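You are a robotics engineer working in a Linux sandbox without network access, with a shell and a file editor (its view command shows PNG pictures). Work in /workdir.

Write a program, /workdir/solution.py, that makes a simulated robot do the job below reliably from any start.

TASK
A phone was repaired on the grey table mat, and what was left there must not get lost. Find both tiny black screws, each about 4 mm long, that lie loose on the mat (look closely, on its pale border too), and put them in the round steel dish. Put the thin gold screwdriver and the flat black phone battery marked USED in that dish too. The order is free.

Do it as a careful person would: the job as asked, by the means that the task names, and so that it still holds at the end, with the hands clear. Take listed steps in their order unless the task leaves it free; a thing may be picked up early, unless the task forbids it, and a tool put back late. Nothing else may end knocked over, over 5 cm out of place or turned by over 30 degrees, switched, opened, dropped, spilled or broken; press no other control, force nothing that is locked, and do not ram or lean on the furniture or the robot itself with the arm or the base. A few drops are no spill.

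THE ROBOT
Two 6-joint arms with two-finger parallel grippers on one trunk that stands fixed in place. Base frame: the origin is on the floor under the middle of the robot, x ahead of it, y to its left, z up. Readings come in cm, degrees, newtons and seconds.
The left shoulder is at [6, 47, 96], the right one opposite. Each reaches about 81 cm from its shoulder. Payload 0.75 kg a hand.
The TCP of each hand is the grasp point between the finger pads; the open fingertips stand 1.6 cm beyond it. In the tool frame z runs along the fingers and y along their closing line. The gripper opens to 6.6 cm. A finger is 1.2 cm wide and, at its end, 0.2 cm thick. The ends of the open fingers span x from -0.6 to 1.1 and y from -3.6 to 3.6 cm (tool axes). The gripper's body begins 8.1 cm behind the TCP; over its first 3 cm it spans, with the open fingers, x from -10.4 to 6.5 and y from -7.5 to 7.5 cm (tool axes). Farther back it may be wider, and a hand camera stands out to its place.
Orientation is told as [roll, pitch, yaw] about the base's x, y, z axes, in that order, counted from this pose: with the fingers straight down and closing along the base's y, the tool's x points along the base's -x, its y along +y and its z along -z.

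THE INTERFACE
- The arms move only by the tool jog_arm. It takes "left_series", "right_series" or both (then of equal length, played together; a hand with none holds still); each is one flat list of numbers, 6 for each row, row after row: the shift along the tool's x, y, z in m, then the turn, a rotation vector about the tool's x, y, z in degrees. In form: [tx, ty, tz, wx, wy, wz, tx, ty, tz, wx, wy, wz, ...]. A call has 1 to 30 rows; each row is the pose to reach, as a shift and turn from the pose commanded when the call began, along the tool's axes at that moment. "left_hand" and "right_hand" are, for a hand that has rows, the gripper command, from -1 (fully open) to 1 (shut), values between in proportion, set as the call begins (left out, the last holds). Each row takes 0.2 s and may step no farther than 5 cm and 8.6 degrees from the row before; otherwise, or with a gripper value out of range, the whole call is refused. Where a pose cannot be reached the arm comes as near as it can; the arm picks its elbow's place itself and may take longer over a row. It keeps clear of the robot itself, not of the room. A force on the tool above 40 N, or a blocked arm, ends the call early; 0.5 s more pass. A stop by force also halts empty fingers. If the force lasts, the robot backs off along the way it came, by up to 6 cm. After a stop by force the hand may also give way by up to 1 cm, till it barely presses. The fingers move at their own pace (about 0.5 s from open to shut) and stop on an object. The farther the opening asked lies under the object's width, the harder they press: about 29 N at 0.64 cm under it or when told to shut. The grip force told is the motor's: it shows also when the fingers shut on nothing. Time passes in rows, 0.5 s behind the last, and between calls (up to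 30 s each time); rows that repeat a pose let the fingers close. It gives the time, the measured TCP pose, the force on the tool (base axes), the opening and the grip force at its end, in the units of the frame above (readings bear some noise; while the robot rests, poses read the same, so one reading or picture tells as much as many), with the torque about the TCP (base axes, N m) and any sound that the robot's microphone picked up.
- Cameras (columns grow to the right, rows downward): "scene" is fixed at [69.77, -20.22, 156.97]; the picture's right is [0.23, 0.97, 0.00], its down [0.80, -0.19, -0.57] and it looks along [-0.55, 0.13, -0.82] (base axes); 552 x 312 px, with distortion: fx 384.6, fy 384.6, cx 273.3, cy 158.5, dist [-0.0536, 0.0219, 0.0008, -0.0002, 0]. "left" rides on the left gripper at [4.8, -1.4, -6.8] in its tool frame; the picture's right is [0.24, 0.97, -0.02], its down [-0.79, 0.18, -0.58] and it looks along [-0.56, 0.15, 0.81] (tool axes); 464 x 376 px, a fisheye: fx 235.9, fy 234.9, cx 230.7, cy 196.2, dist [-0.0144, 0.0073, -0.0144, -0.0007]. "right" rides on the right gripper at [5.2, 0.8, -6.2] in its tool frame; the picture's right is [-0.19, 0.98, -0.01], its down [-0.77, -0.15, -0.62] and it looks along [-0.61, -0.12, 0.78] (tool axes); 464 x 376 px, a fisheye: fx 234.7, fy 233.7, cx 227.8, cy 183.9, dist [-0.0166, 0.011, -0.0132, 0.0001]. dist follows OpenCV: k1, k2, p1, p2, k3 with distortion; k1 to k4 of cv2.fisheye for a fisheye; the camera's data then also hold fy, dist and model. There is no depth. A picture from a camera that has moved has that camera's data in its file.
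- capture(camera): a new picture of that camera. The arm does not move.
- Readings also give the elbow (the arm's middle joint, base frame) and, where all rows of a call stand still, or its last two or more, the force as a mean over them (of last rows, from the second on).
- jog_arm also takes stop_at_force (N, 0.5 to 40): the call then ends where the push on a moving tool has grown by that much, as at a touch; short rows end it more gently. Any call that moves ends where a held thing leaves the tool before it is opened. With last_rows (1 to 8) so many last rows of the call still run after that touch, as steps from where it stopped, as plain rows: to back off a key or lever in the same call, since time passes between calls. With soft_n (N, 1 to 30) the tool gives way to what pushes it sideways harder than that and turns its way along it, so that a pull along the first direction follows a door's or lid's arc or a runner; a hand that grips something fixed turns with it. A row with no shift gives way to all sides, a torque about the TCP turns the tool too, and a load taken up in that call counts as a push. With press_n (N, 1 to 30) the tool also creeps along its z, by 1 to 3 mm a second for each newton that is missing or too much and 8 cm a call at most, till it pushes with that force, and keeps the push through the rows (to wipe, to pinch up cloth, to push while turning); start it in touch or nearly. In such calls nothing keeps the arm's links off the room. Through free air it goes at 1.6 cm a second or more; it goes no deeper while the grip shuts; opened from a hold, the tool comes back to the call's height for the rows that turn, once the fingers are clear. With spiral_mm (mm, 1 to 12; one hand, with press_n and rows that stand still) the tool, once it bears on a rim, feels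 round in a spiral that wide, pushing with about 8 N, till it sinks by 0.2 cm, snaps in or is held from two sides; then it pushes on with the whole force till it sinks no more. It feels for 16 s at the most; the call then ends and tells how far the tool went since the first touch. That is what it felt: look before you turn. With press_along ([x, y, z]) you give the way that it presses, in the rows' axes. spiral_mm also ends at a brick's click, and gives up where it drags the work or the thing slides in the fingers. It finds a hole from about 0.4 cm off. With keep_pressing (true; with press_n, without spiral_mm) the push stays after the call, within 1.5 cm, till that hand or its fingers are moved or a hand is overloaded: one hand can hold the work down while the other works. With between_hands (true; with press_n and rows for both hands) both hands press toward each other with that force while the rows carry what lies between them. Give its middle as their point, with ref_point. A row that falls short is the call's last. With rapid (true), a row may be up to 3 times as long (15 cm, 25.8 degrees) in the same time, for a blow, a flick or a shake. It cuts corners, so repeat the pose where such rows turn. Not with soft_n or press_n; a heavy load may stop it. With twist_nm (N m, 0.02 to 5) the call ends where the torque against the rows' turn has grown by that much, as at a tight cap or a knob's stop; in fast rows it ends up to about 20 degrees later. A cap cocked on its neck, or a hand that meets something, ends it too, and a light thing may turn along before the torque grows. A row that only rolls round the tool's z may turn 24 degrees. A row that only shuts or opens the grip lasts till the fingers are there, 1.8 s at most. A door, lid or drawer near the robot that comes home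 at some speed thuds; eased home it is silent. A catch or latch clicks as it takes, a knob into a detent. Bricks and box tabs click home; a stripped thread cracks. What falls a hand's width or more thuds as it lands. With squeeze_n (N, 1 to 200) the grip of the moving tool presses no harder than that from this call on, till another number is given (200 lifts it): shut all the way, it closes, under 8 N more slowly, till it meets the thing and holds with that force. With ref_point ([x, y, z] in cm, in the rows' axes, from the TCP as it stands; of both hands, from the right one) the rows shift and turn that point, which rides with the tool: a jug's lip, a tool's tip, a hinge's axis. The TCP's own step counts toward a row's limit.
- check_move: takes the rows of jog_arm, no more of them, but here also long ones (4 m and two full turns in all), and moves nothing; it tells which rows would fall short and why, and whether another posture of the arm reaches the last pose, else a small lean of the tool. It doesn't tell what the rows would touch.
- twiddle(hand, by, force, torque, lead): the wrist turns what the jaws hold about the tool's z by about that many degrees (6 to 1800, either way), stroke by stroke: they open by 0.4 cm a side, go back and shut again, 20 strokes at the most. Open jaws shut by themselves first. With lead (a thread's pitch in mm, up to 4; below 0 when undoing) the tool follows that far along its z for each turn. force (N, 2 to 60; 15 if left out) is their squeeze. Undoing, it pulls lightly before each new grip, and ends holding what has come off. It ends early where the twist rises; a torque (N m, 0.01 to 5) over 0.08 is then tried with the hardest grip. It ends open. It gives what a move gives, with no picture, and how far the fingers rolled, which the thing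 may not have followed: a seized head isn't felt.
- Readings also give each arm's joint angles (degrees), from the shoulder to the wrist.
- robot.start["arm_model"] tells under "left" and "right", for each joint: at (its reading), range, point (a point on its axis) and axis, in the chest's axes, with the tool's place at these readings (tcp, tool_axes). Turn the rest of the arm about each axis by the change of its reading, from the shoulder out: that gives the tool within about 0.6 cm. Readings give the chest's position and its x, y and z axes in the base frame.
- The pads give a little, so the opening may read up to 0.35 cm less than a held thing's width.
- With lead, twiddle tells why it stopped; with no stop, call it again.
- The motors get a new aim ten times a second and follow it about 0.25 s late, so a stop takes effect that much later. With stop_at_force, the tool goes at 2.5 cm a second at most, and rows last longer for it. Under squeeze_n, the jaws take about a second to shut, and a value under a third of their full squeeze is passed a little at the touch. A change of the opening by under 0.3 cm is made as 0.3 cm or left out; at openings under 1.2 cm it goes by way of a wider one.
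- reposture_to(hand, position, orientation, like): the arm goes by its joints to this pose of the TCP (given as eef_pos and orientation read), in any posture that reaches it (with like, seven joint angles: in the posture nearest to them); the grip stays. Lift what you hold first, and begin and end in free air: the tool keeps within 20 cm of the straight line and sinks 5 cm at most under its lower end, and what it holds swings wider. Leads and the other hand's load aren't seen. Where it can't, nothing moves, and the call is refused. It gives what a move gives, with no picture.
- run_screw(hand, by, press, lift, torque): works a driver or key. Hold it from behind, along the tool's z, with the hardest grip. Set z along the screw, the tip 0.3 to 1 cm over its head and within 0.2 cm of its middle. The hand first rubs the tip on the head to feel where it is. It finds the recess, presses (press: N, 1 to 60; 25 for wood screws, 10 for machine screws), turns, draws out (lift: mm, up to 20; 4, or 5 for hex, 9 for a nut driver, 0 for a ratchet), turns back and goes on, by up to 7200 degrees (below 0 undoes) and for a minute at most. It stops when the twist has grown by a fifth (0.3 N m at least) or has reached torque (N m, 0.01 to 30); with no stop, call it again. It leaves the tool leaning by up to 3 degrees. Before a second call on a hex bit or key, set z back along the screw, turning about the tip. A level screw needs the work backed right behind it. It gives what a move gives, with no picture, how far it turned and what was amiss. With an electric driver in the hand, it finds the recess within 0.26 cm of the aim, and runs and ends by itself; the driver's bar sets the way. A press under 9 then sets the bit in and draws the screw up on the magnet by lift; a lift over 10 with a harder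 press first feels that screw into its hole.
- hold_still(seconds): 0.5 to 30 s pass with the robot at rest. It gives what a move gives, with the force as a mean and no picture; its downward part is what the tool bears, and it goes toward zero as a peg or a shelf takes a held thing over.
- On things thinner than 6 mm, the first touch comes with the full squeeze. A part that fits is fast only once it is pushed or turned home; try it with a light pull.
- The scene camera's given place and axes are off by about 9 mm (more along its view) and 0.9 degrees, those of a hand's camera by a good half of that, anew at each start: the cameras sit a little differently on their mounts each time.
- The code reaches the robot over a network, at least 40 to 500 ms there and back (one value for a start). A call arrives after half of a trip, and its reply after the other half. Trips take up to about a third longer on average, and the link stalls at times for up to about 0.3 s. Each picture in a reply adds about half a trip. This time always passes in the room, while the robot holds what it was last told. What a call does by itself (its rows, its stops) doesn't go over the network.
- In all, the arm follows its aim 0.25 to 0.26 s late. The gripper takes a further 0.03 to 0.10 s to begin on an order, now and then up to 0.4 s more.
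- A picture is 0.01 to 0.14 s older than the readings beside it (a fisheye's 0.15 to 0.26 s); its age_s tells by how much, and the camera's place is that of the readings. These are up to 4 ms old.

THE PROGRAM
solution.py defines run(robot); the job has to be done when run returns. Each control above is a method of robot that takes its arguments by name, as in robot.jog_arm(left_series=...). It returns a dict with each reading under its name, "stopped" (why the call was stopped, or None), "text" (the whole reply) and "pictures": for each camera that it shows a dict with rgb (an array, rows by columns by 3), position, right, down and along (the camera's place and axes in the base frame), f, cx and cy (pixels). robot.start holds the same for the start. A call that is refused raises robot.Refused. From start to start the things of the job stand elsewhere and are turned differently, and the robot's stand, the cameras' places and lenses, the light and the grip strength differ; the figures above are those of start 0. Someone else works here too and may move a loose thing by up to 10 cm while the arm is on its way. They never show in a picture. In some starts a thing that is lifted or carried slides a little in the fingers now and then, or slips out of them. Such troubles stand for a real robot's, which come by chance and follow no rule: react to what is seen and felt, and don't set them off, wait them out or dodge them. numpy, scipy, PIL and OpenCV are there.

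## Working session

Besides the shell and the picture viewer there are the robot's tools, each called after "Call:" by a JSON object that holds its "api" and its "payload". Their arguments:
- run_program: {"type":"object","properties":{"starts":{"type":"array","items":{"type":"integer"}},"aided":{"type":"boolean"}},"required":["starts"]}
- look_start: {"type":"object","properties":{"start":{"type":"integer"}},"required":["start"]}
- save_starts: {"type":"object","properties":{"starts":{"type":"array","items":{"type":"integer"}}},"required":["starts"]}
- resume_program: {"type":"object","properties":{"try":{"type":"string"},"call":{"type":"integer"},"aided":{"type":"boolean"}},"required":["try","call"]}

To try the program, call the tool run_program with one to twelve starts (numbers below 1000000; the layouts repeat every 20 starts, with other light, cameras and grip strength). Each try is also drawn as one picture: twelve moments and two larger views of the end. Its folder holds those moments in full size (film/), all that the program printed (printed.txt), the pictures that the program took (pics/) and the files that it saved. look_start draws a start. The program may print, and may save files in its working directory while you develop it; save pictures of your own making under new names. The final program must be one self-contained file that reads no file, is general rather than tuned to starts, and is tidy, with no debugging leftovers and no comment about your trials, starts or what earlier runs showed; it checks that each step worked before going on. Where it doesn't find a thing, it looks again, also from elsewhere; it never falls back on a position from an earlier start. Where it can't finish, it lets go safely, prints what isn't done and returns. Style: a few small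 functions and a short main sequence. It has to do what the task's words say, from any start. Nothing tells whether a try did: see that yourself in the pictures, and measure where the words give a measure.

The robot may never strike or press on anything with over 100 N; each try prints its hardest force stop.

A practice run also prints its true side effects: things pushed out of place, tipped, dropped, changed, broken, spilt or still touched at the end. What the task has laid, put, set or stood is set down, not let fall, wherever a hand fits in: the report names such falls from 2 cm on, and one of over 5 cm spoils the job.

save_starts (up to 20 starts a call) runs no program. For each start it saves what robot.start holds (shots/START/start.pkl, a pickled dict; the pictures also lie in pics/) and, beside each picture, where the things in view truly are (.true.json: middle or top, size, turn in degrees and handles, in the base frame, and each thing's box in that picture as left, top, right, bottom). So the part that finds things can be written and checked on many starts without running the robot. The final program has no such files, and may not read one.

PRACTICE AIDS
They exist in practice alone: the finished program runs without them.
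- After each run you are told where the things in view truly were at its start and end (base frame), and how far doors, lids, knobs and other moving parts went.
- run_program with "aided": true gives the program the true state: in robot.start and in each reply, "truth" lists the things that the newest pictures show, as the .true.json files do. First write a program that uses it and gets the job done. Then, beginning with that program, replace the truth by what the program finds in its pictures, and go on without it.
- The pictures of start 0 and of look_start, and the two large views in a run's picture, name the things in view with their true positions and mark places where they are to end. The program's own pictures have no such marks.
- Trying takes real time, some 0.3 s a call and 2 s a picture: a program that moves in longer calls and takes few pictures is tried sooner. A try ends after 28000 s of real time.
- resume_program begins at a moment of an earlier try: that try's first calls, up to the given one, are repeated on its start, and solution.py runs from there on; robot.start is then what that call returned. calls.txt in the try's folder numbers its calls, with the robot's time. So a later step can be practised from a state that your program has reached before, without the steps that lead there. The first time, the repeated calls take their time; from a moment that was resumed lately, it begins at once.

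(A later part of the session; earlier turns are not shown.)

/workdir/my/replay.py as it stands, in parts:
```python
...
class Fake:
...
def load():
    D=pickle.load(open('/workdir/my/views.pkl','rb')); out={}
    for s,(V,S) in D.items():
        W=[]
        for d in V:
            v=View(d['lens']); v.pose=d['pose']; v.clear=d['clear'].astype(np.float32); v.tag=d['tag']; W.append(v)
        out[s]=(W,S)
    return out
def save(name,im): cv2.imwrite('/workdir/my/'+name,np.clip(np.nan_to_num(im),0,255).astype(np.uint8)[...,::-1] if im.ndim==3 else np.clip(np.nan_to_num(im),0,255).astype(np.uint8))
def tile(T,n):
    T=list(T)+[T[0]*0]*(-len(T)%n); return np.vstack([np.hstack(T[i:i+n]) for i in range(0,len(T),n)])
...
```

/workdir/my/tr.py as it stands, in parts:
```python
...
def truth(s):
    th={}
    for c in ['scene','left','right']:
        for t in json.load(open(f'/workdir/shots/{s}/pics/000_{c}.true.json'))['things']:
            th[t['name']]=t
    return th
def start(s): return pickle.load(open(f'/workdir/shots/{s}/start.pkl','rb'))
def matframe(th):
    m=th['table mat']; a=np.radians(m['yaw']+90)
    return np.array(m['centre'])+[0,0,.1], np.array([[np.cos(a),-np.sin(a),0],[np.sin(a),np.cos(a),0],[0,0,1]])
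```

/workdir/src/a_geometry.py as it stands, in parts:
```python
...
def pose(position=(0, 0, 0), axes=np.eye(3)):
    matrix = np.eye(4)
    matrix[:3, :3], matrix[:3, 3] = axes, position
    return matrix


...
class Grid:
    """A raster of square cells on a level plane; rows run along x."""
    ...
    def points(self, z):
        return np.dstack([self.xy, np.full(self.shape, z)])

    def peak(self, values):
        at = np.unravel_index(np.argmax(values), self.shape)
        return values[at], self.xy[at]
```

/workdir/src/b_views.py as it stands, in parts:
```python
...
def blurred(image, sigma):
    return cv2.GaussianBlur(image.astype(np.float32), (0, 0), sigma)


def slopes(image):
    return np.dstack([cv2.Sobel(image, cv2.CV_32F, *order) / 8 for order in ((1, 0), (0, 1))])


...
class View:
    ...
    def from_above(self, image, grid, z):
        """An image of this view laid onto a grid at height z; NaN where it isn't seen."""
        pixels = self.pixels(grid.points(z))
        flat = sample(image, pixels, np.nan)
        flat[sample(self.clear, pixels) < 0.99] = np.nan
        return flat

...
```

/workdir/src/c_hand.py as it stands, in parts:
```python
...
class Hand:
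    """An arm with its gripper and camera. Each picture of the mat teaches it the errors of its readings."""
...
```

View /workdir/my/a.png

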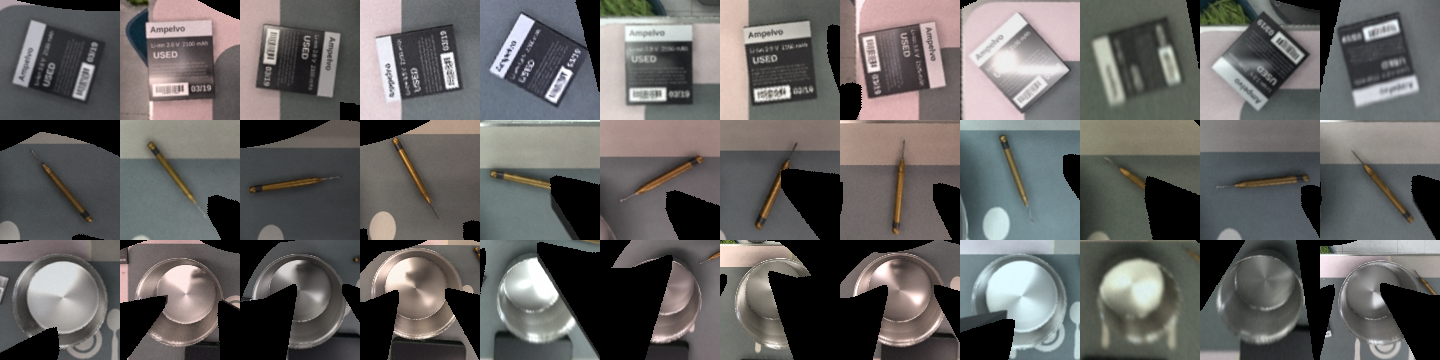

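```bash
cd /workdir && cat my/dev.py && cat solution.py | tail -40 && ls runs/005_start1 runs/005_start1/pics | head -60 && nproc && free -g
```

```text
import pickle, time
import numpy as np, cv2
from scipy.spatial.transform import Rotation as Rot
DOWN = np.diag([-1.0, 1.0, -1.0])
LOG=[]
def rpy_matrix(rpy):
    return Rot.from_euler('xyz', rpy, degrees=True).as_matrix() @ DOWN
class Arm:
    def __init__(s, robot, side):
        s.robot, s.side = robot, side
        s.take(robot.start)
        s.cp, s.cR = s.p.copy(), s.R.copy()
    def take(s, r):
        s.r = r
        s.p = np.array(r[s.side+'_eef_pos'], float)
        s.R = rpy_matrix(r[s.side+'_orientation'])
        s.f = np.array(r[s.side+'_ft_force'], float)
        s.opening = r[s.side+'_opening']
    def go(s, p=None, R=None, hand=None, step=4.0, turn=8.0, hold=0, **kw):
        p = s.cp if p is None else np.array(p, float); R = s.cR if R is None else R
        while True:
            d = s.cR.T @ (p - s.cp); w = Rot.from_matrix(s.cR.T @ R).as_rotvec(degrees=True)
            n = max(1, int(np.ceil(max(np.linalg.norm(d)/step, np.linalg.norm(w)/turn))))
            m = min(n, 30-hold)
            fr = [(i+1)/n for i in range(m)] + [m/n]*hold
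            rows = [float(v) for a in fr for v in (*(d*a/100), *(w*a))]
            args = {s.side+'_series': rows}
            if hand is not None: args[s.side+'_hand'] = hand
            r = s.robot.jog_arm(**args, **kw)
            s.cp, s.cR = s.cp + s.cR @ d*(m/n), s.cR @ Rot.from_rotvec(w*m/n, degrees=True).as_matrix()
            s.take(r)
            if m == n or r['stopped']: return r
    def show(s, tag=''):
        print(tag, 't', s.r['time_s'], 'cmd', s.cp.round(2), 'err', (s.p-s.cp).round(2), 'rot', Rot.from_matrix(s.R@s.cR.T).as_rotvec(degrees=True).round(1), 'f', s.f, 'op', s.opening, s.r['stopped'])
    def look(s, tag='', cam=None):
        r = s.robot.capture(camera=cam or s.side)
        LOG.append((tag, r))
        return r['pictures'][cam or s.side]
def dump():
    pickle.dump(LOG, open('log.pkl','wb'))
TR= [([28.63, 4.57, 107.12, 37.09, -33.57, 108.36], [44.2, 1.0, 76.8], -4.0), ([34.59, 7.31, 99.54, 30.56, -17.92, 112.31], [44.1, 4.8, 77.0], -2.0), ([34.57, 7.67, 100.02, 37.41, -32.07, 109.25], [49.4, 1.5, 77.0], -5.0), ([33.45, 11.69, 105.2, 26.78, -11.13, 106.88], [41.0, 12.4, 76.6], 1.0), ([26.84, 10.99, 106.86, 33.01, -12.84, 100.28], [46.1, 9.4, 77.5], 4.0), ([32.62, 13.91, 106.2, 26.66, -11.41, 108.66], [46.2, 7.6, 77.69999999999999], -3.0), ([31.56, 16.15, 103.32, 26.57, -11.61, 106.68], [49.9, 9.5, 77.1], 7.0), ([34.6, 7.76, 103.61, 29.5, -19.62, 110.01], [52.7, 1.2, 76.5], -4.0), ([36.87, 19.76, 100.41, 27.0, -10.63, 106.5], [48.3, 10.7, 77.8], 1.0), ([34.64, 7.27, 99.3, 33.99, -24.48, 106.5], [44.9, 7.4, 76.6], 5.0), ([33.33, 12.06, 100.64, 34.35, -23.77, 107.51], [50.5, 5.5, 77.89999999999999], -4.0), ([34.71, 7.05, 104.09, 26.34, -12.15, 107.67], [48.9, 5.3, 78.0], 2.0), ([28.98, -1.45, 101.06, 32.1, -41.93, 102.56], [63.9, -52.9, 76.5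], -42.0), ([34.65, 7.3, 102.42, 29.86, -19.08, 112.59], [45.7, 1.9, 76.89999999999999], -2.0), ([32.47, 14.08, 99.09, 33.27, -12.27, 104.94], [50.1, 9.4, 76.19999999999999], 5.0), ([28.75, -2.95, 99.19, 34.06, -48.64, 104.2], [63.1, -60.1, 76.3], -49.0), ([31.22, 48.52, 101.88, 39.56, -46.91, 103.63], [56.1, 65.8, 76.6], 44.0), ([33.07, 12.87, 103.98, 31.67, -15.87, 105.08], [48.1, 7.4, 76.8], 5.0), ([28.89, 2.98, 106.53, 38.41, -27.61, 102.95], [49.3, -1.2, 77.1], -6.0), ([28.8, 3.41, 105.44, 38.8, -41.62, 106.38], [45.6, -0.7, 77.89999999999999], -5.0)]
def known(robot):
    k=np.r_[robot.start['left_eef_pos'],robot.start['right_eef_pos']]
    t=min(TR,key=lambda t:np.linalg.norm(k-t[0]))
    return np.array(t[1]),Rot.from_euler('z',t[2],degrees=True).as_matrix(),t[2]
def snap(a,tag):
    r=a.robot.capture(camera=a.side)
    LOG.append(dict(tag=tag,side=a.side,pic=r['pictures'][a.side],r={k:v for k,v in a.r.items() if k not in('truth','pictures')},cp=a.cp,cR=a.cR,truth=r.get('truth')))
    return [t for t in r.get('truth',[]) if 'screw' in t['name'] and 'driver' not in t['name']]
def note(a,tag):
    LOG.append(dict(tag=tag,side=a.side,r={k:v for k,v in a.r.items() if k not in('truth','pictures')},cp=a.cp,cR=a.cR,truth=a.r.get('truth')))
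    def look(s, tag='', cam=None):
        r = s.robot.capture(camera=cam or s.side)
        LOG.append((tag, r))
        return r['pictures'][cam or s.side]
def dump():
    pickle.dump(LOG, open('log.pkl','wb'))
TR= [([28.63, 4.57, 107.12, 37.09, -33.57, 108.36], [44.2, 1.0, 76.8], -4.0), ([34.59, 7.31, 99.54, 30.56, -17.92, 112.31], [44.1, 4.8, 77.0], -2.0), ([34.57, 7.67, 100.02, 37.41, -32.07, 109.25], [49.4, 1.5, 77.0], -5.0), ([33.45, 11.69, 105.2, 26.78, -11.13, 106.88], [41.0, 12.4, 76.6], 1.0), ([26.84, 10.99, 106.86, 33.01, -12.84, 100.28], [46.1, 9.4, 77.5], 4.0), ([32.62, 13.91, 106.2, 26.66, -11.41, 108.66], [46.2, 7.6, 77.69999999999999], -3.0), ([31.56, 16.15, 103.32, 26.57, -11.61, 106.68], [49.9, 9.5, 77.1], 7.0), ([34.6, 7.76, 103.61, 29.5, -19.62, 110.01], [52.7, 1.2, 76.5], -4.0), ([36.87, 19.76, 100.41, 27.0, -10.63, 106.5], [48.3, 10.7, 77.8], 1.0), ([34.64, 7.27, 99.3, 33.99, -24.48, 106.5], [44.9, 7.4, 76.6], 5.0), ([33.33, 12.06, 100.64, 34.35, -23.77, 107.51], [50.5, 5.5, 77.89999999999999], -4.0), ([34.71, 7.05, 104.09, 26.34, -12.15, 107.67], [48.9, 5.3, 78.0], 2.0), ([28.98, -1.45, 101.06, 32.1, -41.93, 102.56], [63.9, -52.9, 76.5], -42.0), ([34.65, 7.3, 102.42, 29.86, -19.08, 112.59], [45.7, 1.9, 76.89999999999999], -2.0), ([32.47, 14.08, 99.09, 33.27, -12.27, 104.94], [50.1, 9.4, 76.19999999999999], 5.0), ([28.75, -2.95, 99.19, 34.06, -48.64, 104.2], [63.1, -60.1, 76.3], -49.0), ([31.22, 48.52, 101.88, 39.56, -46.91, 103.63], [56.1, 65.8, 76.6], 44.0), ([33.07, 12.87, 103.98, 31.67, -15.87, 105.08], [48.1, 7.4, 76.8], 5.0), ([28.89, 2.98, 106.53, 38.41, -27.61, 102.95], [49.3, -1.2, 77.1], -6.0), ([28.8, 3.41, 105.44, 38.8, -41.62, 106.38], [45.6, -0.7, 77.89999999999999], -5.0)]
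def known(robot):
    k=np.r_[robot.start['left_eef_pos'],robot.start['right_eef_pos']]
    t=min(TR,key=lambda t:np.linalg.norm(k-t[0]))
    return np.array(t[1]),Rot.from_euler('z',t[2],degrees=True).as_matrix(),t[2]
def snap(a,tag):
    r=a.robot.capture(camera=a.side)
    LOG.append(dict(tag=tag,side=a.side,pic=r['pictures'][a.side],r={k:v for k,v in a.r.items() if k not in('truth','pictures')},cp=a.cp,cR=a.cR,truth=r.get('truth')))
    return [t for t in r.get('truth',[]) if 'screw' in t['name'] and 'driver' not in t['name']]
def note(a,tag):
    LOG.append(dict(tag=tag,side=a.side,r={k:v for k,v in a.r.items() if k not in('truth','pictures')},cp=a.cp,cR=a.cR,truth=a.r.get('truth')))
def run(robot):
    c,M,yaw=known(robot)
    rng=np.random.default_rng(1)
    a=Arm(robot,'right'); l=Arm(robot,'left')
    note(a,'start')
    l.go([*l.cp[:2],104]); l.go([30,42,106])
    for i in range(26):
        y=rng.uniform(-60,130); R=Rot.from_rotvec([*rng.uniform(-15,15,2),0],degrees=True).as_matrix()@rpy_matrix([0,0,y])
        p=c+M@[rng.uniform(-6,2)-9*np.cos(np.radians(y)),rng.uniform(-16,-6)-9*np.sin(np.radians(y)),rng.uniform(16,24)]
        p[0]=max(p[0],32)
        a.go(p,R,hold=1); snap(a,'calib')
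    p=c+M@[7,-18,8]
    a.go([*p[:2],95],rpy_matrix([0,0,0])); a.go(p)
    for h in(-1,0,.5,.7,1):
        a.go(hand=h,hold=2); snap(a,'finger'); print(h,a.opening,a.r['right_finger_force'],end='; ')
    a.go(hand=.5)
    for i in range(30):
        a.go(p+rng.normal(0,.5,3),rpy_matrix(rng.normal(0,1,3))); note(a,'small')
    a.go(p+[0,0,2],rpy_matrix([0,0,0]))
    for z in np.arange(4.5,0,-.3):
        a.go([*p[:2],c[2]+z]); snap(a,'touch') if z>4.4 or z<.4 else note(a,'touch')
    a.go(p); note(a,'up')
    dump()
runs/005_start1:
calls.txt
film
film.png
log.pkl
pics
printed.txt
solution.py

runs/005_start1/pics:
000_left.json
000_left.png
000_right.json
000_right.png
000_scene.json
000_scene.png
008_left.json
008_left.png
011_left.json
011_left.png
013_left.json
013_left.png
015_left.json
015_left.png
018_left.json
018_left.png
020_left.json
020_left.png
022_left.json
022_left.png
029_right.json
029_right.png
031_right.json
031_right.png
033_right.json
033_right.png
036_right.json
036_right.png
038_right.json
038_right.png
040_right.json
040_right.png
043_right.json
043_right.png
045_right.json
045_right.png
048_right.json
048_right.png
051_right.json
051_right.png
2
               total        used        free      shared  buff/cache   available
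Mem:               3           0           3           0           0           3
Swap:              0           0           0
```

View /workdir/start0/pics/000_scene.png

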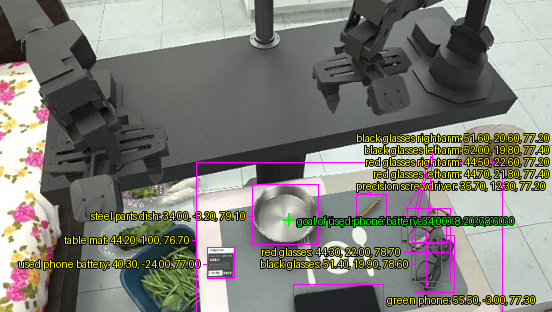

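```bash
cd /workdir/my && cat > t11.py <<'EOF'
from replay import *
D=load()
g=Grid((-21,-31),(21,31),0.08)
T=[]
for s in (1,5):
    V,S=D[s]
    num=np.zeros(g.shape+(3,)); den=np.zeros(g.shape)
    for v in V:
        f=v.from_above(v.rgb,g,0); w=np.isfinite(f[...,0])/norm(g.points(0)-v.pose[:3,3],axis=2)**12
        num+=np.nan_to_num(f)*w[...,None]; den+=w
    im=(num/den[...,None]).astype(np.float32)
    for p in S: cv2.circle(im,tuple(int(a) for a in ((p[:2]-g.low)/g.cell)[::-1]),12,(255,0,0),1)
    T.append(im)
    print(s,[(v.tag,v.pose[:3,3].round(0).tolist()) for v in V])
save('a.png',tile(T,2))
EOF
python3 t11.py
```

```text
1 [('start', [-14.0, 1.0, 29.0]), ('survey', [-18.0, 6.0, 16.0]), ('survey', [-10.0, 6.0, 16.0]), ('survey', [-1.0, 6.0, 16.0]), ('survey', [8.0, 21.0, 16.0]), ('survey', [-1.0, 21.0, 14.0]), ('survey', [-10.0, 21.0, 15.0]), ('survey', [-18.0, 20.0, 15.0]), ('start', [-18.0, -22.0, 42.0]), ('survey', [-19.0, -22.0, 16.0]), ('survey', [-10.0, -22.0, 16.0]), ('survey', [-1.0, -22.0, 16.0]), ('survey', [8.0, -22.0, 16.0]), ('survey', [-10.0, -7.0, 14.0]), ('survey', [-19.0, -7.0, 14.0]), ('close', [-15.0, -26.0, 16.0]), ('close', [-15.0, -25.0, 12.0]), ('close', [-20.0, -18.0, 16.0]), ('close', [-20.0, -18.0, 12.0])]
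5 [('start', [-19.0, 4.0, 35.0]), ('survey', [-20.0, -10.0, 16.0]), ('survey', [-20.0, 5.0, 14.0]), ('survey', [-11.0, 6.0, 15.0]), ('survey', [-2.0, 6.0, 15.0]), ('survey', [7.0, 21.0, 15.0]), ('survey', [-2.0, 21.0, 14.0]), ('survey', [-11.0, 21.0, 14.0]), ('survey', [-19.0, 21.0, 14.0]), ('close', [-23.0, -4.0, 15.0]), ('close', [-23.0, -4.0, 11.0]), ('start', [-23.0, -19.0, 37.0]), ('survey', [-18.0, -22.0, 16.0]), ('survey', [-9.0, -22.0, 15.0]), ('survey', [-0.0, -22.0, 15.0]), ('survey', [-9.0, -7.0, 15.0]), ('close', [-17.0, -18.0, 14.0]), ('close', [-17.0, -18.0, 12.0])]
```

View /workdir/my/a.png

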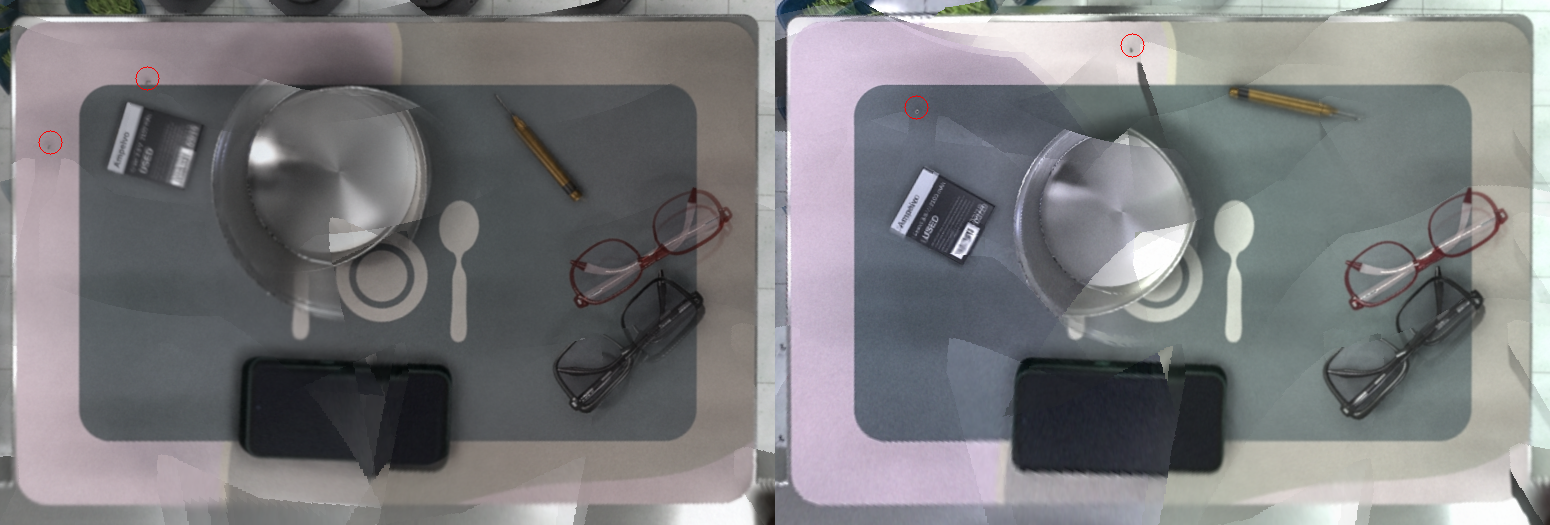

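```bash
cd /workdir/my && cat > t12.py <<'EOF'
from replay import *
import sys
D=load()
FINE=Grid((-19.5,-29.7),(19.5,29.7),0.07)
def speck_map(view):
    far=norm(FINE.points(0)-view.pose[:3,3],axis=2)
    flat=view.from_above(blurred(view.rgb.mean(axis=2),0.5),FINE,0.12)
    seen=np.isfinite(flat)
    flat=np.nan_to_num(flat)
    back=cv2.medianBlur(np.uint8(flat),15)
    res=(flat-back)/(back+20.0)
    con=np.sqrt(blurred(res**2,1.5))
    rr=np.hypot(*np.mgrid[-11:12,-11:12]); ring=np.uint8((rr>7.5)&(rr<11.5))
    around=cv2.dilate(con,ring)
    w=cv2.erode(np.uint8(seen),np.uint8(rr<11.5))*(15/far)**4*(far<28)
    return con,around,w
T=[]
for s,(V,S) in D.items():
    t=time.time()
    M=[speck_map(v) for v in V if v.tag in sys.argv[1:]]
    W=sum(m[2] for m in M)
    sc=sum((m[0]-1.2*m[1])*m[2] for m in M)/(W+0.1)
    out=[]
    for i in range(6):
        val,xy=FINE.peak(sc); at=np.unravel_index(np.argmax(sc),sc.shape)
        d=min([norm(xy-p[:2]) for p in S]+[9])
        out.append('%s%.3f(%.1f,%.1f)w%.1f'%('*' if d<.8 else ' ',val,*xy,W[at]))
        sc[norm(FINE.xy-xy,axis=2)<1]=-1
        v=[v for v in V if v.tag in sys.argv[1:]][np.argmax([m[2][at] for m in M])]
        T.append(v.from_above(v.rgb,Grid(xy-1.5,xy+1.499,.03),.12))
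    print(s,' '.join(out),'%.1fs'%(time.time()-t))
save('a.png',tile(T,12))
EOF
python3 t12.py survey
```

```text
1  0.248(-19.5,-29.7)w0.4  0.233(11.2,14.9)w0.7  0.223(-7.5,-19.7)w1.4  0.187(-11.0,-15.8)w1.2  0.177(-12.7,-21.0)w1.5  0.170(-9.2,-19.2)w1.5 0.9s
2  0.199(-19.5,-29.7)w0.5  0.158(-13.3,-27.8)w0.9  0.121(3.0,25.1)w0.7  0.096(-13.1,-24.4)w1.2 *0.096(-16.3,-2.6)w1.3  0.087(-10.6,-25.0)w1.1 0.7s
3  0.380(2.2,-22.7)w1.1  0.222(7.1,18.9)w1.8  0.203(-19.5,-29.6)w0.5  0.189(11.7,14.5)w1.4  0.183(11.6,-0.1)w0.9  0.176(0.2,-20.8)w1.2 0.9s
4  0.345(1.2,-23.3)w1.3  0.271(11.7,14.3)w0.7  0.234(-3.5,-21.2)w1.0  0.139(-19.5,-29.7)w0.5  0.134(-0.1,5.7)w1.2 *0.134(-12.6,-15.9)w0.9 0.7s
5  0.354(-2.1,-19.0)w0.8  0.272(-19.5,-29.7)w0.5  0.251(-3.6,-18.1)w0.9  0.200(11.7,14.7)w0.7  0.196(-7.5,-19.2)w1.6  0.181(-4.6,-14.4)w1.1 0.7s
6  0.241(11.7,14.6)w0.7  0.212(-17.2,-21.4)w0.7  0.146(-9.1,4.3)w1.1  0.128(-13.5,-21.0)w1.1  0.116(9.2,17.4)w0.9  0.085(-16.3,-23.8)w0.6 0.6s
7  0.316(2.8,25.2)w1.0  0.197(-2.0,-3.8)w0.2  0.159(2.0,-19.4)w1.1  0.138(-0.2,5.7)w0.6  0.134(-3.6,-19.7)w1.0  0.108(8.5,19.3)w0.7 0.6s
8  0.286(3.3,14.9)w1.2  0.280(-11.2,-22.5)w1.4  0.234(-19.5,-29.7)w0.5  0.208(11.7,14.5)w0.7  0.148(-0.2,5.7)w1.3  0.146(-11.0,-23.5)w1.4 0.7s
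9  0.356(2.9,24.9)w1.5  0.193(-14.2,-25.6)w1.2  0.157(-13.9,-21.6)w0.8  0.126(3.3,15.0)w1.8  0.117(-0.1,5.7)w1.9  0.108(-13.1,-26.9)w1.1 0.7s
12  0.205(-1.2,-17.3)w1.4  0.196(0.4,-16.7)w1.4  0.195(-4.5,-15.3)w1.3  0.182(-19.5,-29.7)w0.5  0.138(1.4,-18.2)w1.5  0.130(-3.3,-20.7)w1.1 0.5s
13  0.317(-14.9,-21.7)w0.9  0.185(-19.5,-29.6)w0.5  0.180(3.0,24.7)w2.0  0.179(-19.5,-24.1)w0.7 *0.161(-16.3,-3.4)w1.1  0.131(-0.1,5.7)w1.8 0.8s
16  0.139(-19.5,-29.7)w0.7  0.133(-0.3,-7.0)w0.7  0.131(-0.2,5.7)w1.4  0.123(-5.1,-19.2)w0.7 *0.081(-13.9,-14.6)w1.1 *0.053(-15.4,-27.6)w0.7 0.6s
```

View /workdir/my/a.png

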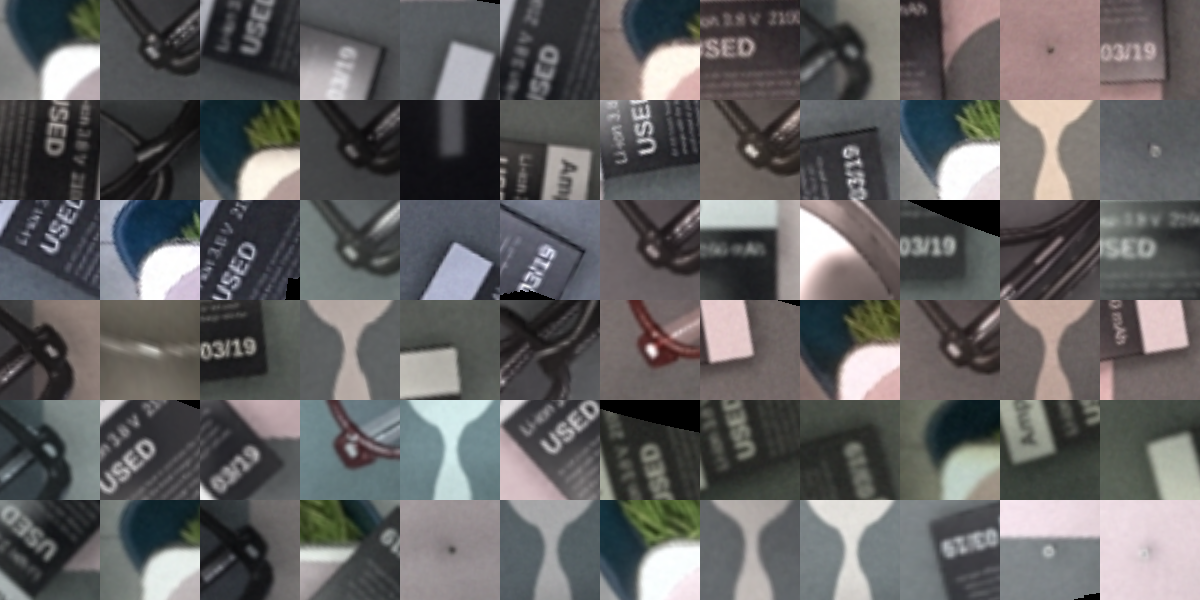

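```bash
cd /workdir/my && cat > t12.py <<'EOF'
from replay import *
import sys
D=load()
FINE=Grid((-20,-30.2),(20,30.2),0.07)
def past(xy,half,radius):
    over=np.abs(xy)-np.subtract(half,radius)
    return norm(np.maximum(over,0),axis=-1)+np.minimum(over.max(axis=-1),0)-radius
SEAM=(np.abs(past(FINE.xy,PANEL,2.3))<0.35)|(past(FINE.xy,MAT,1.5)>-.35)
def speck_map(view):
    far=norm(FINE.points(0)-view.pose[:3,3],axis=2)
    flat=view.from_above(blurred(view.rgb.mean(axis=2),0.5),FINE,0.1)
    seen=np.isfinite(flat)
    flat=np.nan_to_num(flat)
    back=cv2.medianBlur(np.uint8(flat),15)
    res=(flat-back)/(back+20.0)
    con=np.sqrt(blurred(res**2,1.5))
    busy=np.maximum(con,3*norm(slopes(blurred(np.log(flat+20),1.5)),axis=2)*~SEAM)
    rr=np.hypot(*np.mgrid[-12:13,-12:13]); ring=np.uint8((rr>8.5)&(rr<12.5))
    around=cv2.dilate(busy,ring)
    w=cv2.erode(np.uint8(seen),np.uint8(rr<12.5))*(15/far)**4*(far<28)
    return con,around,w
T=[]
for s,(V,S) in D.items():
    t=time.time()
    M=[speck_map(v) for v in V if v.tag in sys.argv[1:]]
    W=sum(m[2] for m in M)
    sc=sum((m[0]/(m[1]+.01))*m[2] for m in M)/(W+0.1)*(past(FINE.xy,MAT,1.5)<-.4)
    out=[]
    for i in range(4):
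        val,xy=FINE.peak(sc); at=np.unravel_index(np.argmax(sc),sc.shape)
        d=min([norm(xy-p[:2]) for p in S]+[9])
        out.append('%s%.2f(%.1f,%.1f)w%.1f'%('*' if d<.8 else ' ',val,*xy,W[at]))
        sc[norm(FINE.xy-xy,axis=2)<1]=-1
        v=[v for v in V if v.tag in sys.argv[1:]][np.argmax([m[2][at] for m in M])]
        T.append(v.from_above(v.rgb,Grid(xy-1.5,xy+1.499,.03),.12))
    print(s,' '.join(out),'%.1fs'%(time.time()-t))
save('a.png',tile(T,12))
EOF
python3 t12.py survey
```

```text
1 *2.66(-9.4,-27.1)w0.9  1.46(11.3,15.0)w0.7  1.27(-7.5,-19.7)w1.4  1.17(7.2,19.1)w1.7 1.1s
2 *3.21(-16.3,-2.5)w1.3 *2.09(-7.6,-25.6)w1.0  1.21(-13.4,-27.7)w1.0  1.13(-10.6,-24.9)w1.1 0.9s
3 *1.61(-8.3,-24.9)w1.1  1.47(2.3,-22.6)w1.1  1.30(7.1,18.9)w1.8 *1.21(-10.0,-19.7)w1.0 1.1s
4 *3.33(-12.6,-15.9)w0.9 *2.89(-14.4,-19.5)w0.7  1.60(1.1,-23.3)w1.3  1.42(9.2,17.2)w0.7 0.9s
5 *4.23(-12.2,-19.8)w0.9 *4.18(-17.1,-2.4)w1.3  1.51(-2.1,-19.0)w0.8  1.43(-3.6,-18.1)w0.9 0.9s
6  2.24(-7.8,-25.8)w0.7  1.92(-18.0,-10.8)w0.8  1.36(9.2,17.4)w0.9  1.20(11.6,14.6)w0.7 0.8s
7 *2.97(-9.2,-17.1)w1.0  1.66(-2.0,-3.8)w0.2  1.25(2.1,-19.4)w1.1  1.19(3.5,24.0)w1.1 0.7s
8 *1.40(-13.3,-10.3)w0.3  1.27(3.3,14.9)w1.2  1.14(9.2,17.3)w0.7  1.10(-17.0,11.9)w1.0 0.9s
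9 *2.73(-10.5,-18.3)w1.0  2.49(-4.3,-17.4)w0.9  1.62(9.0,17.5)w1.7  1.16(2.9,24.9)w1.5 0.9s
12 *3.19(-17.0,-18.4)w1.2 *3.05(-17.4,-21.1)w1.1  1.28(-13.8,7.0)w0.7  1.26(-7.3,-8.0)w2.0 0.6s
13 *3.63(-16.3,-3.4)w1.1 *3.18(-6.3,-25.9)w1.1  1.29(10.9,15.0)w1.0  1.28(9.1,17.5)w1.4 1.0s
16 *2.38(-13.9,-14.6)w1.1 *2.28(-15.4,-27.6)w0.7  1.08(-13.8,7.8)w1.4  1.00(-17.0,-5.4)w1.1 0.7s
```

View /workdir/my/a.png

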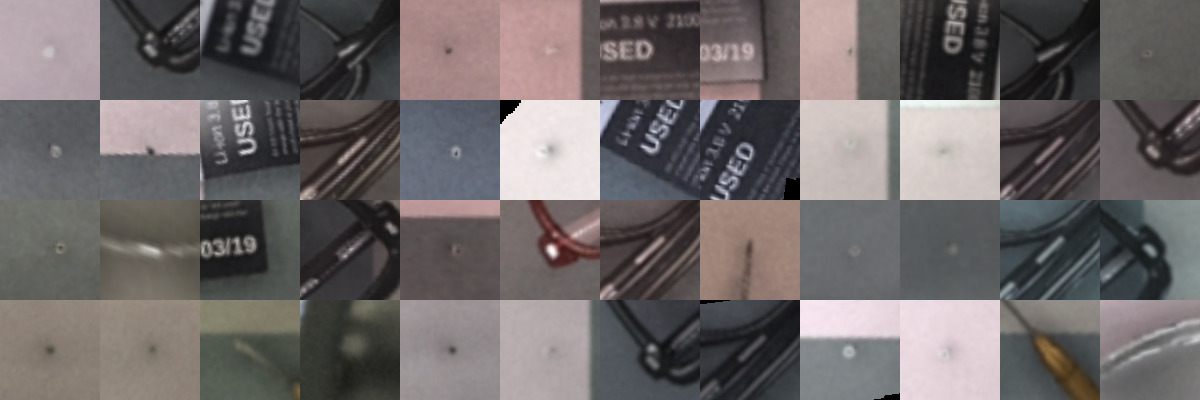

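```bash
cd /workdir/my && cat > t13.py <<'EOF'
from replay import *
D=load()
T=[]
for s,xy in [(1,(-14.5,-19.3)),(3,(-10,-19.7)),(3,(-8.3,-24.9)),(7,(-2.8,-17)),(8,(-8.1,-17.3)),(8,(-13.3,-10.3)),(1,(-9.4,-27.1))]:
    V,S=D[s]; xy=np.array(xy)
    V=sorted(V,key=lambda v:norm(v.pose[:3,3]-[*xy,0]))
    row=[]
    for v in V:
        im=v.from_above(v.rgb,Grid(xy-2,xy+1.999,.03),.12)
        if np.isfinite(im[66,66,0]) and len(row)<8:
            im=np.nan_to_num(im); cv2.putText(im,'%s %.0f'%(v.tag[:2],norm(v.pose[:3,3]-[*xy,0])),(2,12),0,.4,(255,255,0)); row.append(im)
    T+=row+[row[0]*0]*(8-len(row))
save('a.png',tile(T,8))
EOF
python3 t13.py
```

```text
(no output)
```

View /workdir/my/a.png

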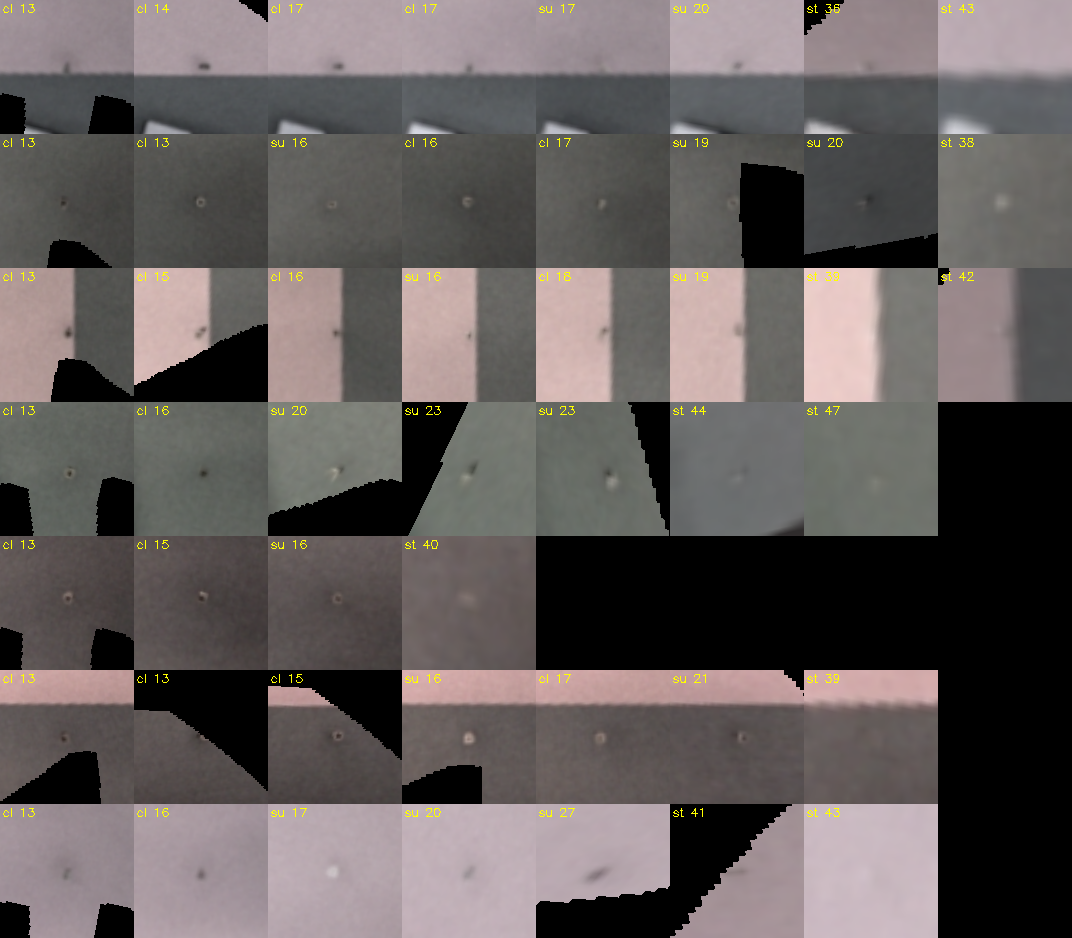

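```bash
cd /workdir/my && cat > t14.py <<'EOF'
from replay import *
for s in range(20):
    th=tr.truth(s); st=tr.start(s); c,R=tr.matframe(th)
    H={k:Hand(Fake(st),k) for k in('left','right')}
    o=[]
    for n in('used phone battery','precision screwdriver','steel parts dish'):
        if n not in th: o.append('   -   '); continue
        p=np.array(th[n]['centre']); q=(p-c)@R; p[2]=c[2]+21.6
        def reach(h):
            d=p[:2]-h.pivots[0][:2]; off=norm(h.pivots[1][:2]-h.pivots[0][:2]); return norm(p-h.pivots[1])
        o.append('%s (%5.1f,%5.1f) L%.0f R%.0f'%(n[-7:],q[0],q[1],reach(H['left']),reach(H['right'])))
    print(s,*o,th['steel parts dish']['size'])
h=H['right']; print(h.limits.T, h.pivots, h.axes,h.home)
EOF
python3 t14.py; ls ../runs/006_start13/film
```

```text
0 battery ( -2.1,-25.2) L79 R41 wdriver ( -9.3, 10.7) L46 R66 ts dish ( -9.5, -9.9) L62 R48 [14.2, 13.8, 4.5]
1 battery ( -9.6,-18.5) L67 R44 wdriver ( -9.8, 12.0) L42 R70 ts dish ( -7.7, -4.1) L55 R57 [16.0, 15.6, 4.0]
2 battery (-12.9,-27.3) L77 R36 wdriver (-11.8, 10.3) L47 R68 ts dish ( -3.5,-11.2) L68 R54 [14.5, 14.1, 4.5]
3 battery (  2.4,-22.9) L69 R53 wdriver (-10.3,  9.2) L35 R73 ts dish ( -2.8, -9.0) L54 R60 [15.9, 15.5, 4.2]
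4 battery ( -1.3,-23.1) L73 R52 wdriver ( -8.7, 10.1) L42 R73 ts dish ( -4.6, -6.1) L57 R62 [16.1, 15.7, 4.1]
5 battery ( -3.9,-17.5) L67 R52 wdriver (-13.0, 11.1) L39 R72 ts dish ( -4.6, -3.5) L56 R62 [14.4, 14.0, 4.0]
6 battery (-16.3,-23.3) L70 R44 wdriver (-11.6, 12.2) L41 R74 ts dish ( -5.3,  0.4) L54 R68 [14.2, 13.9, 4.0]
7 battery ( -0.5,-22.0) L81 R52 wdriver (-10.9, 13.5) L49 R72 ts dish ( -9.9, -3.4) L61 R58 [14.8, 14.4, 4.5]
8 battery (-13.3,-26.2) L69 R43 wdriver (-12.6, 11.3) L39 R75 ts dish ( -2.5, -7.7) L59 R64 [16.2, 15.8, 4.0]
9 battery (-14.3,-24.8) L71 R39 wdriver ( -8.5,  8.5) L44 R69 ts dish ( -6.5, -4.8) L56 R59 [15.9, 15.5, 4.3]
10 battery ( -1.3,-22.4) L76 R52 wdriver (-11.2, 12.4) L45 R74 ts dish ( -5.5, -6.8) L62 R60 [15.3, 15.0, 4.2]
11 battery (-13.9,-24.9) L74 R40 wdriver ( -9.4, 10.6) L46 R71 ts dish (-10.1, -2.0) L55 R60 [15.0, 14.6, 4.1]
12 battery ( -2.0,-16.7) L120 R48 wdriver (-11.4, 10.7) L102 R57 ts dish ( -7.0, -2.3) L110 R51 [13.9, 13.5, 4.2]
13 battery (-16.7,-22.9) L71 R35 wdriver (-11.0,  9.3) L46 R65 ts dish ( -3.5, -6.2) L63 R56 [14.8, 14.5, 4.1]
14 battery (-10.9,-20.1) L68 R50 wdriver (-10.8,  7.8) L45 R71 ts dish (-10.8, -3.1) L54 R62 [16.2, 15.8, 4.4]
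15 battery ( -5.4,-24.7) L124 R43 wdriver (-11.1, 11.5) L108 R59 ts dish ( -8.8, -8.6) L115 R46 [15.4, 15.1, 4.5]
16 battery ( -3.5,-16.2) L59 R115 wdriver (-12.5,  9.3) L39 R116 ts dish (-11.9, -3.7) L45 R111 [13.9, 13.5, 4.5]
17 battery ( -7.3,-26.1) L76 R46 wdriver (-12.1, 10.5) L42 R70 ts dish ( -7.1, -9.7) L62 R57 [16.1, 15.7, 4.1]
18 battery (-10.7,-22.6) L76 R39 wdriver (-11.1,  9.1) L51 R65 ts dish ( -1.2, -6.7) L69 R57 [15.0, 14.6, 3.9]
19 battery (-11.4,-25.3) L77 R34 wdriver (-10.9,  8.4) L49 R63 ts dish ( -4.2, -6.6) L64 R53 [14.4, 14.1, 4.1]
[[-175. -104.    2. -175. -105. -175.]
 [ 175.   70.  178.  175.  126.  175.]] [[  5.99 -46.98  91.2 ]
 [  5.99 -46.98  96.  ]
 [  9.43 -46.41 126.39]
 [ 29.16 -43.14 126.36]
 [ 39.02 -41.51 126.35]
 [ 38.91 -41.55 115.87]] [[ 0.      0.      1.    ]
 [-0.1635  0.9865  0.    ]
 [-0.1635  0.9865  0.    ]
 [ 0.9865  0.1635 -0.0013]
 [-0.1635  0.9865 -0.002 ]
 [-0.0109 -0.0038 -0.9999]] [ 9.41 -4.69 94.76 -0.11 90.58  9.34]
00_0s.png
01_13s.png
02_37s.png
03_49s.png
04_61s.png
05_71s.png
06_90s.png
07_103s.png
08_116s.png
09_130s.png
10_154s.png
11_165s.png
```

View /workdir/runs/006_start13/film.png

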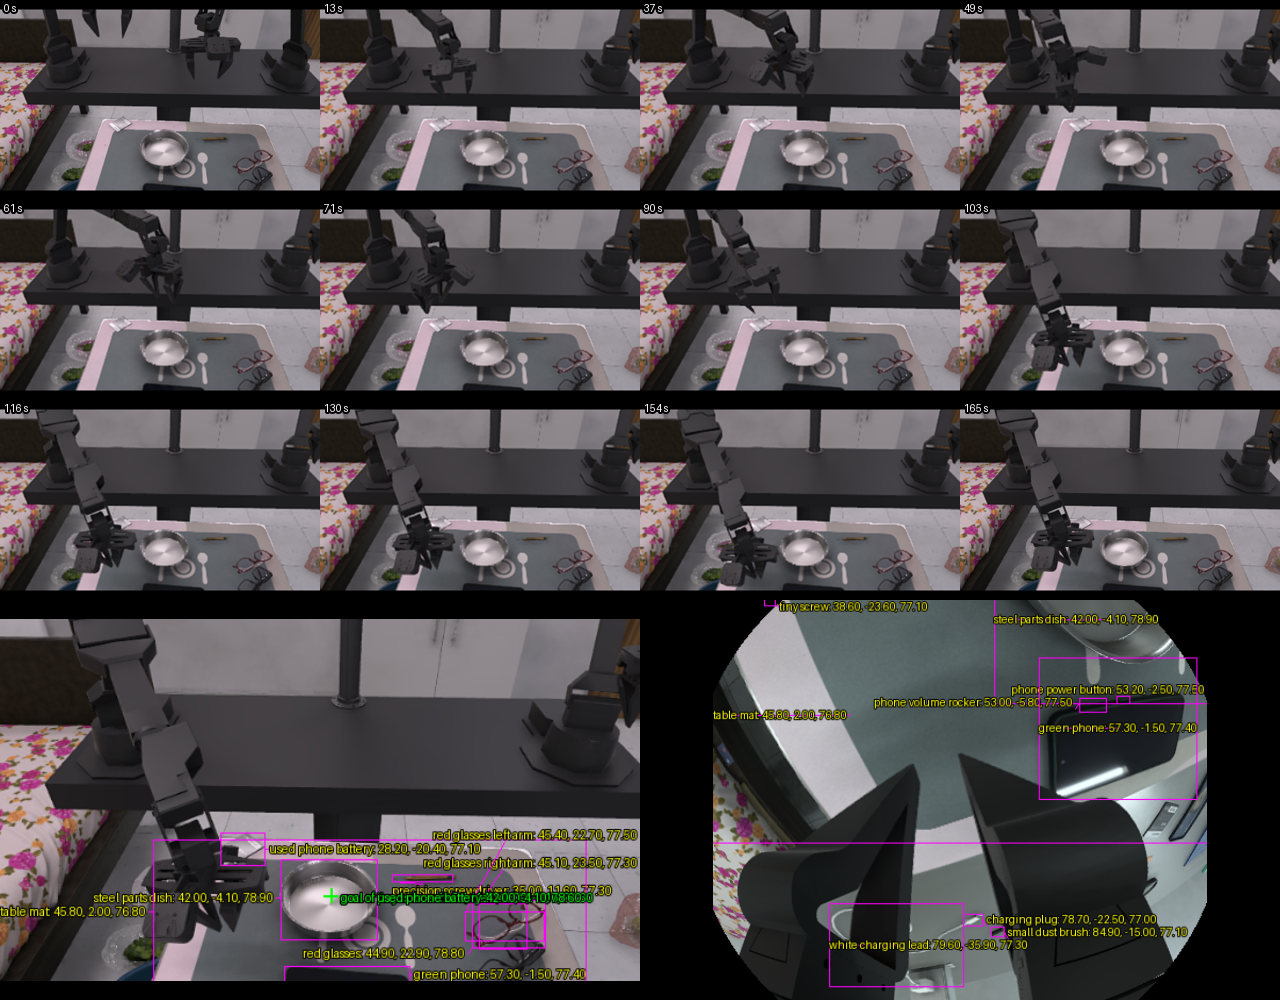

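```bash
cd /workdir/my && python3 -c "
import cv2,numpy as np,glob
T=[]
for s in (13,1,19):
  for f in sorted(glob.glob(f'../runs/006_start{s}/film/*.png'))[1:7]:
    im=cv2.imread(f); h,w=im.shape[:2]
    im=im[:int(h*.62),int(w*.15):int(w*.62)]
    T.append(cv2.resize((255*(im/255)**.55).astype(np.uint8),(400,300),interpolation=cv2.INTER_CUBIC))
print(h,w)
cv2.imwrite('a.png',np.vstack([np.hstack(T[i:i+3]) for i in range(0,12,3)]))
"
```

```text
400 640
```

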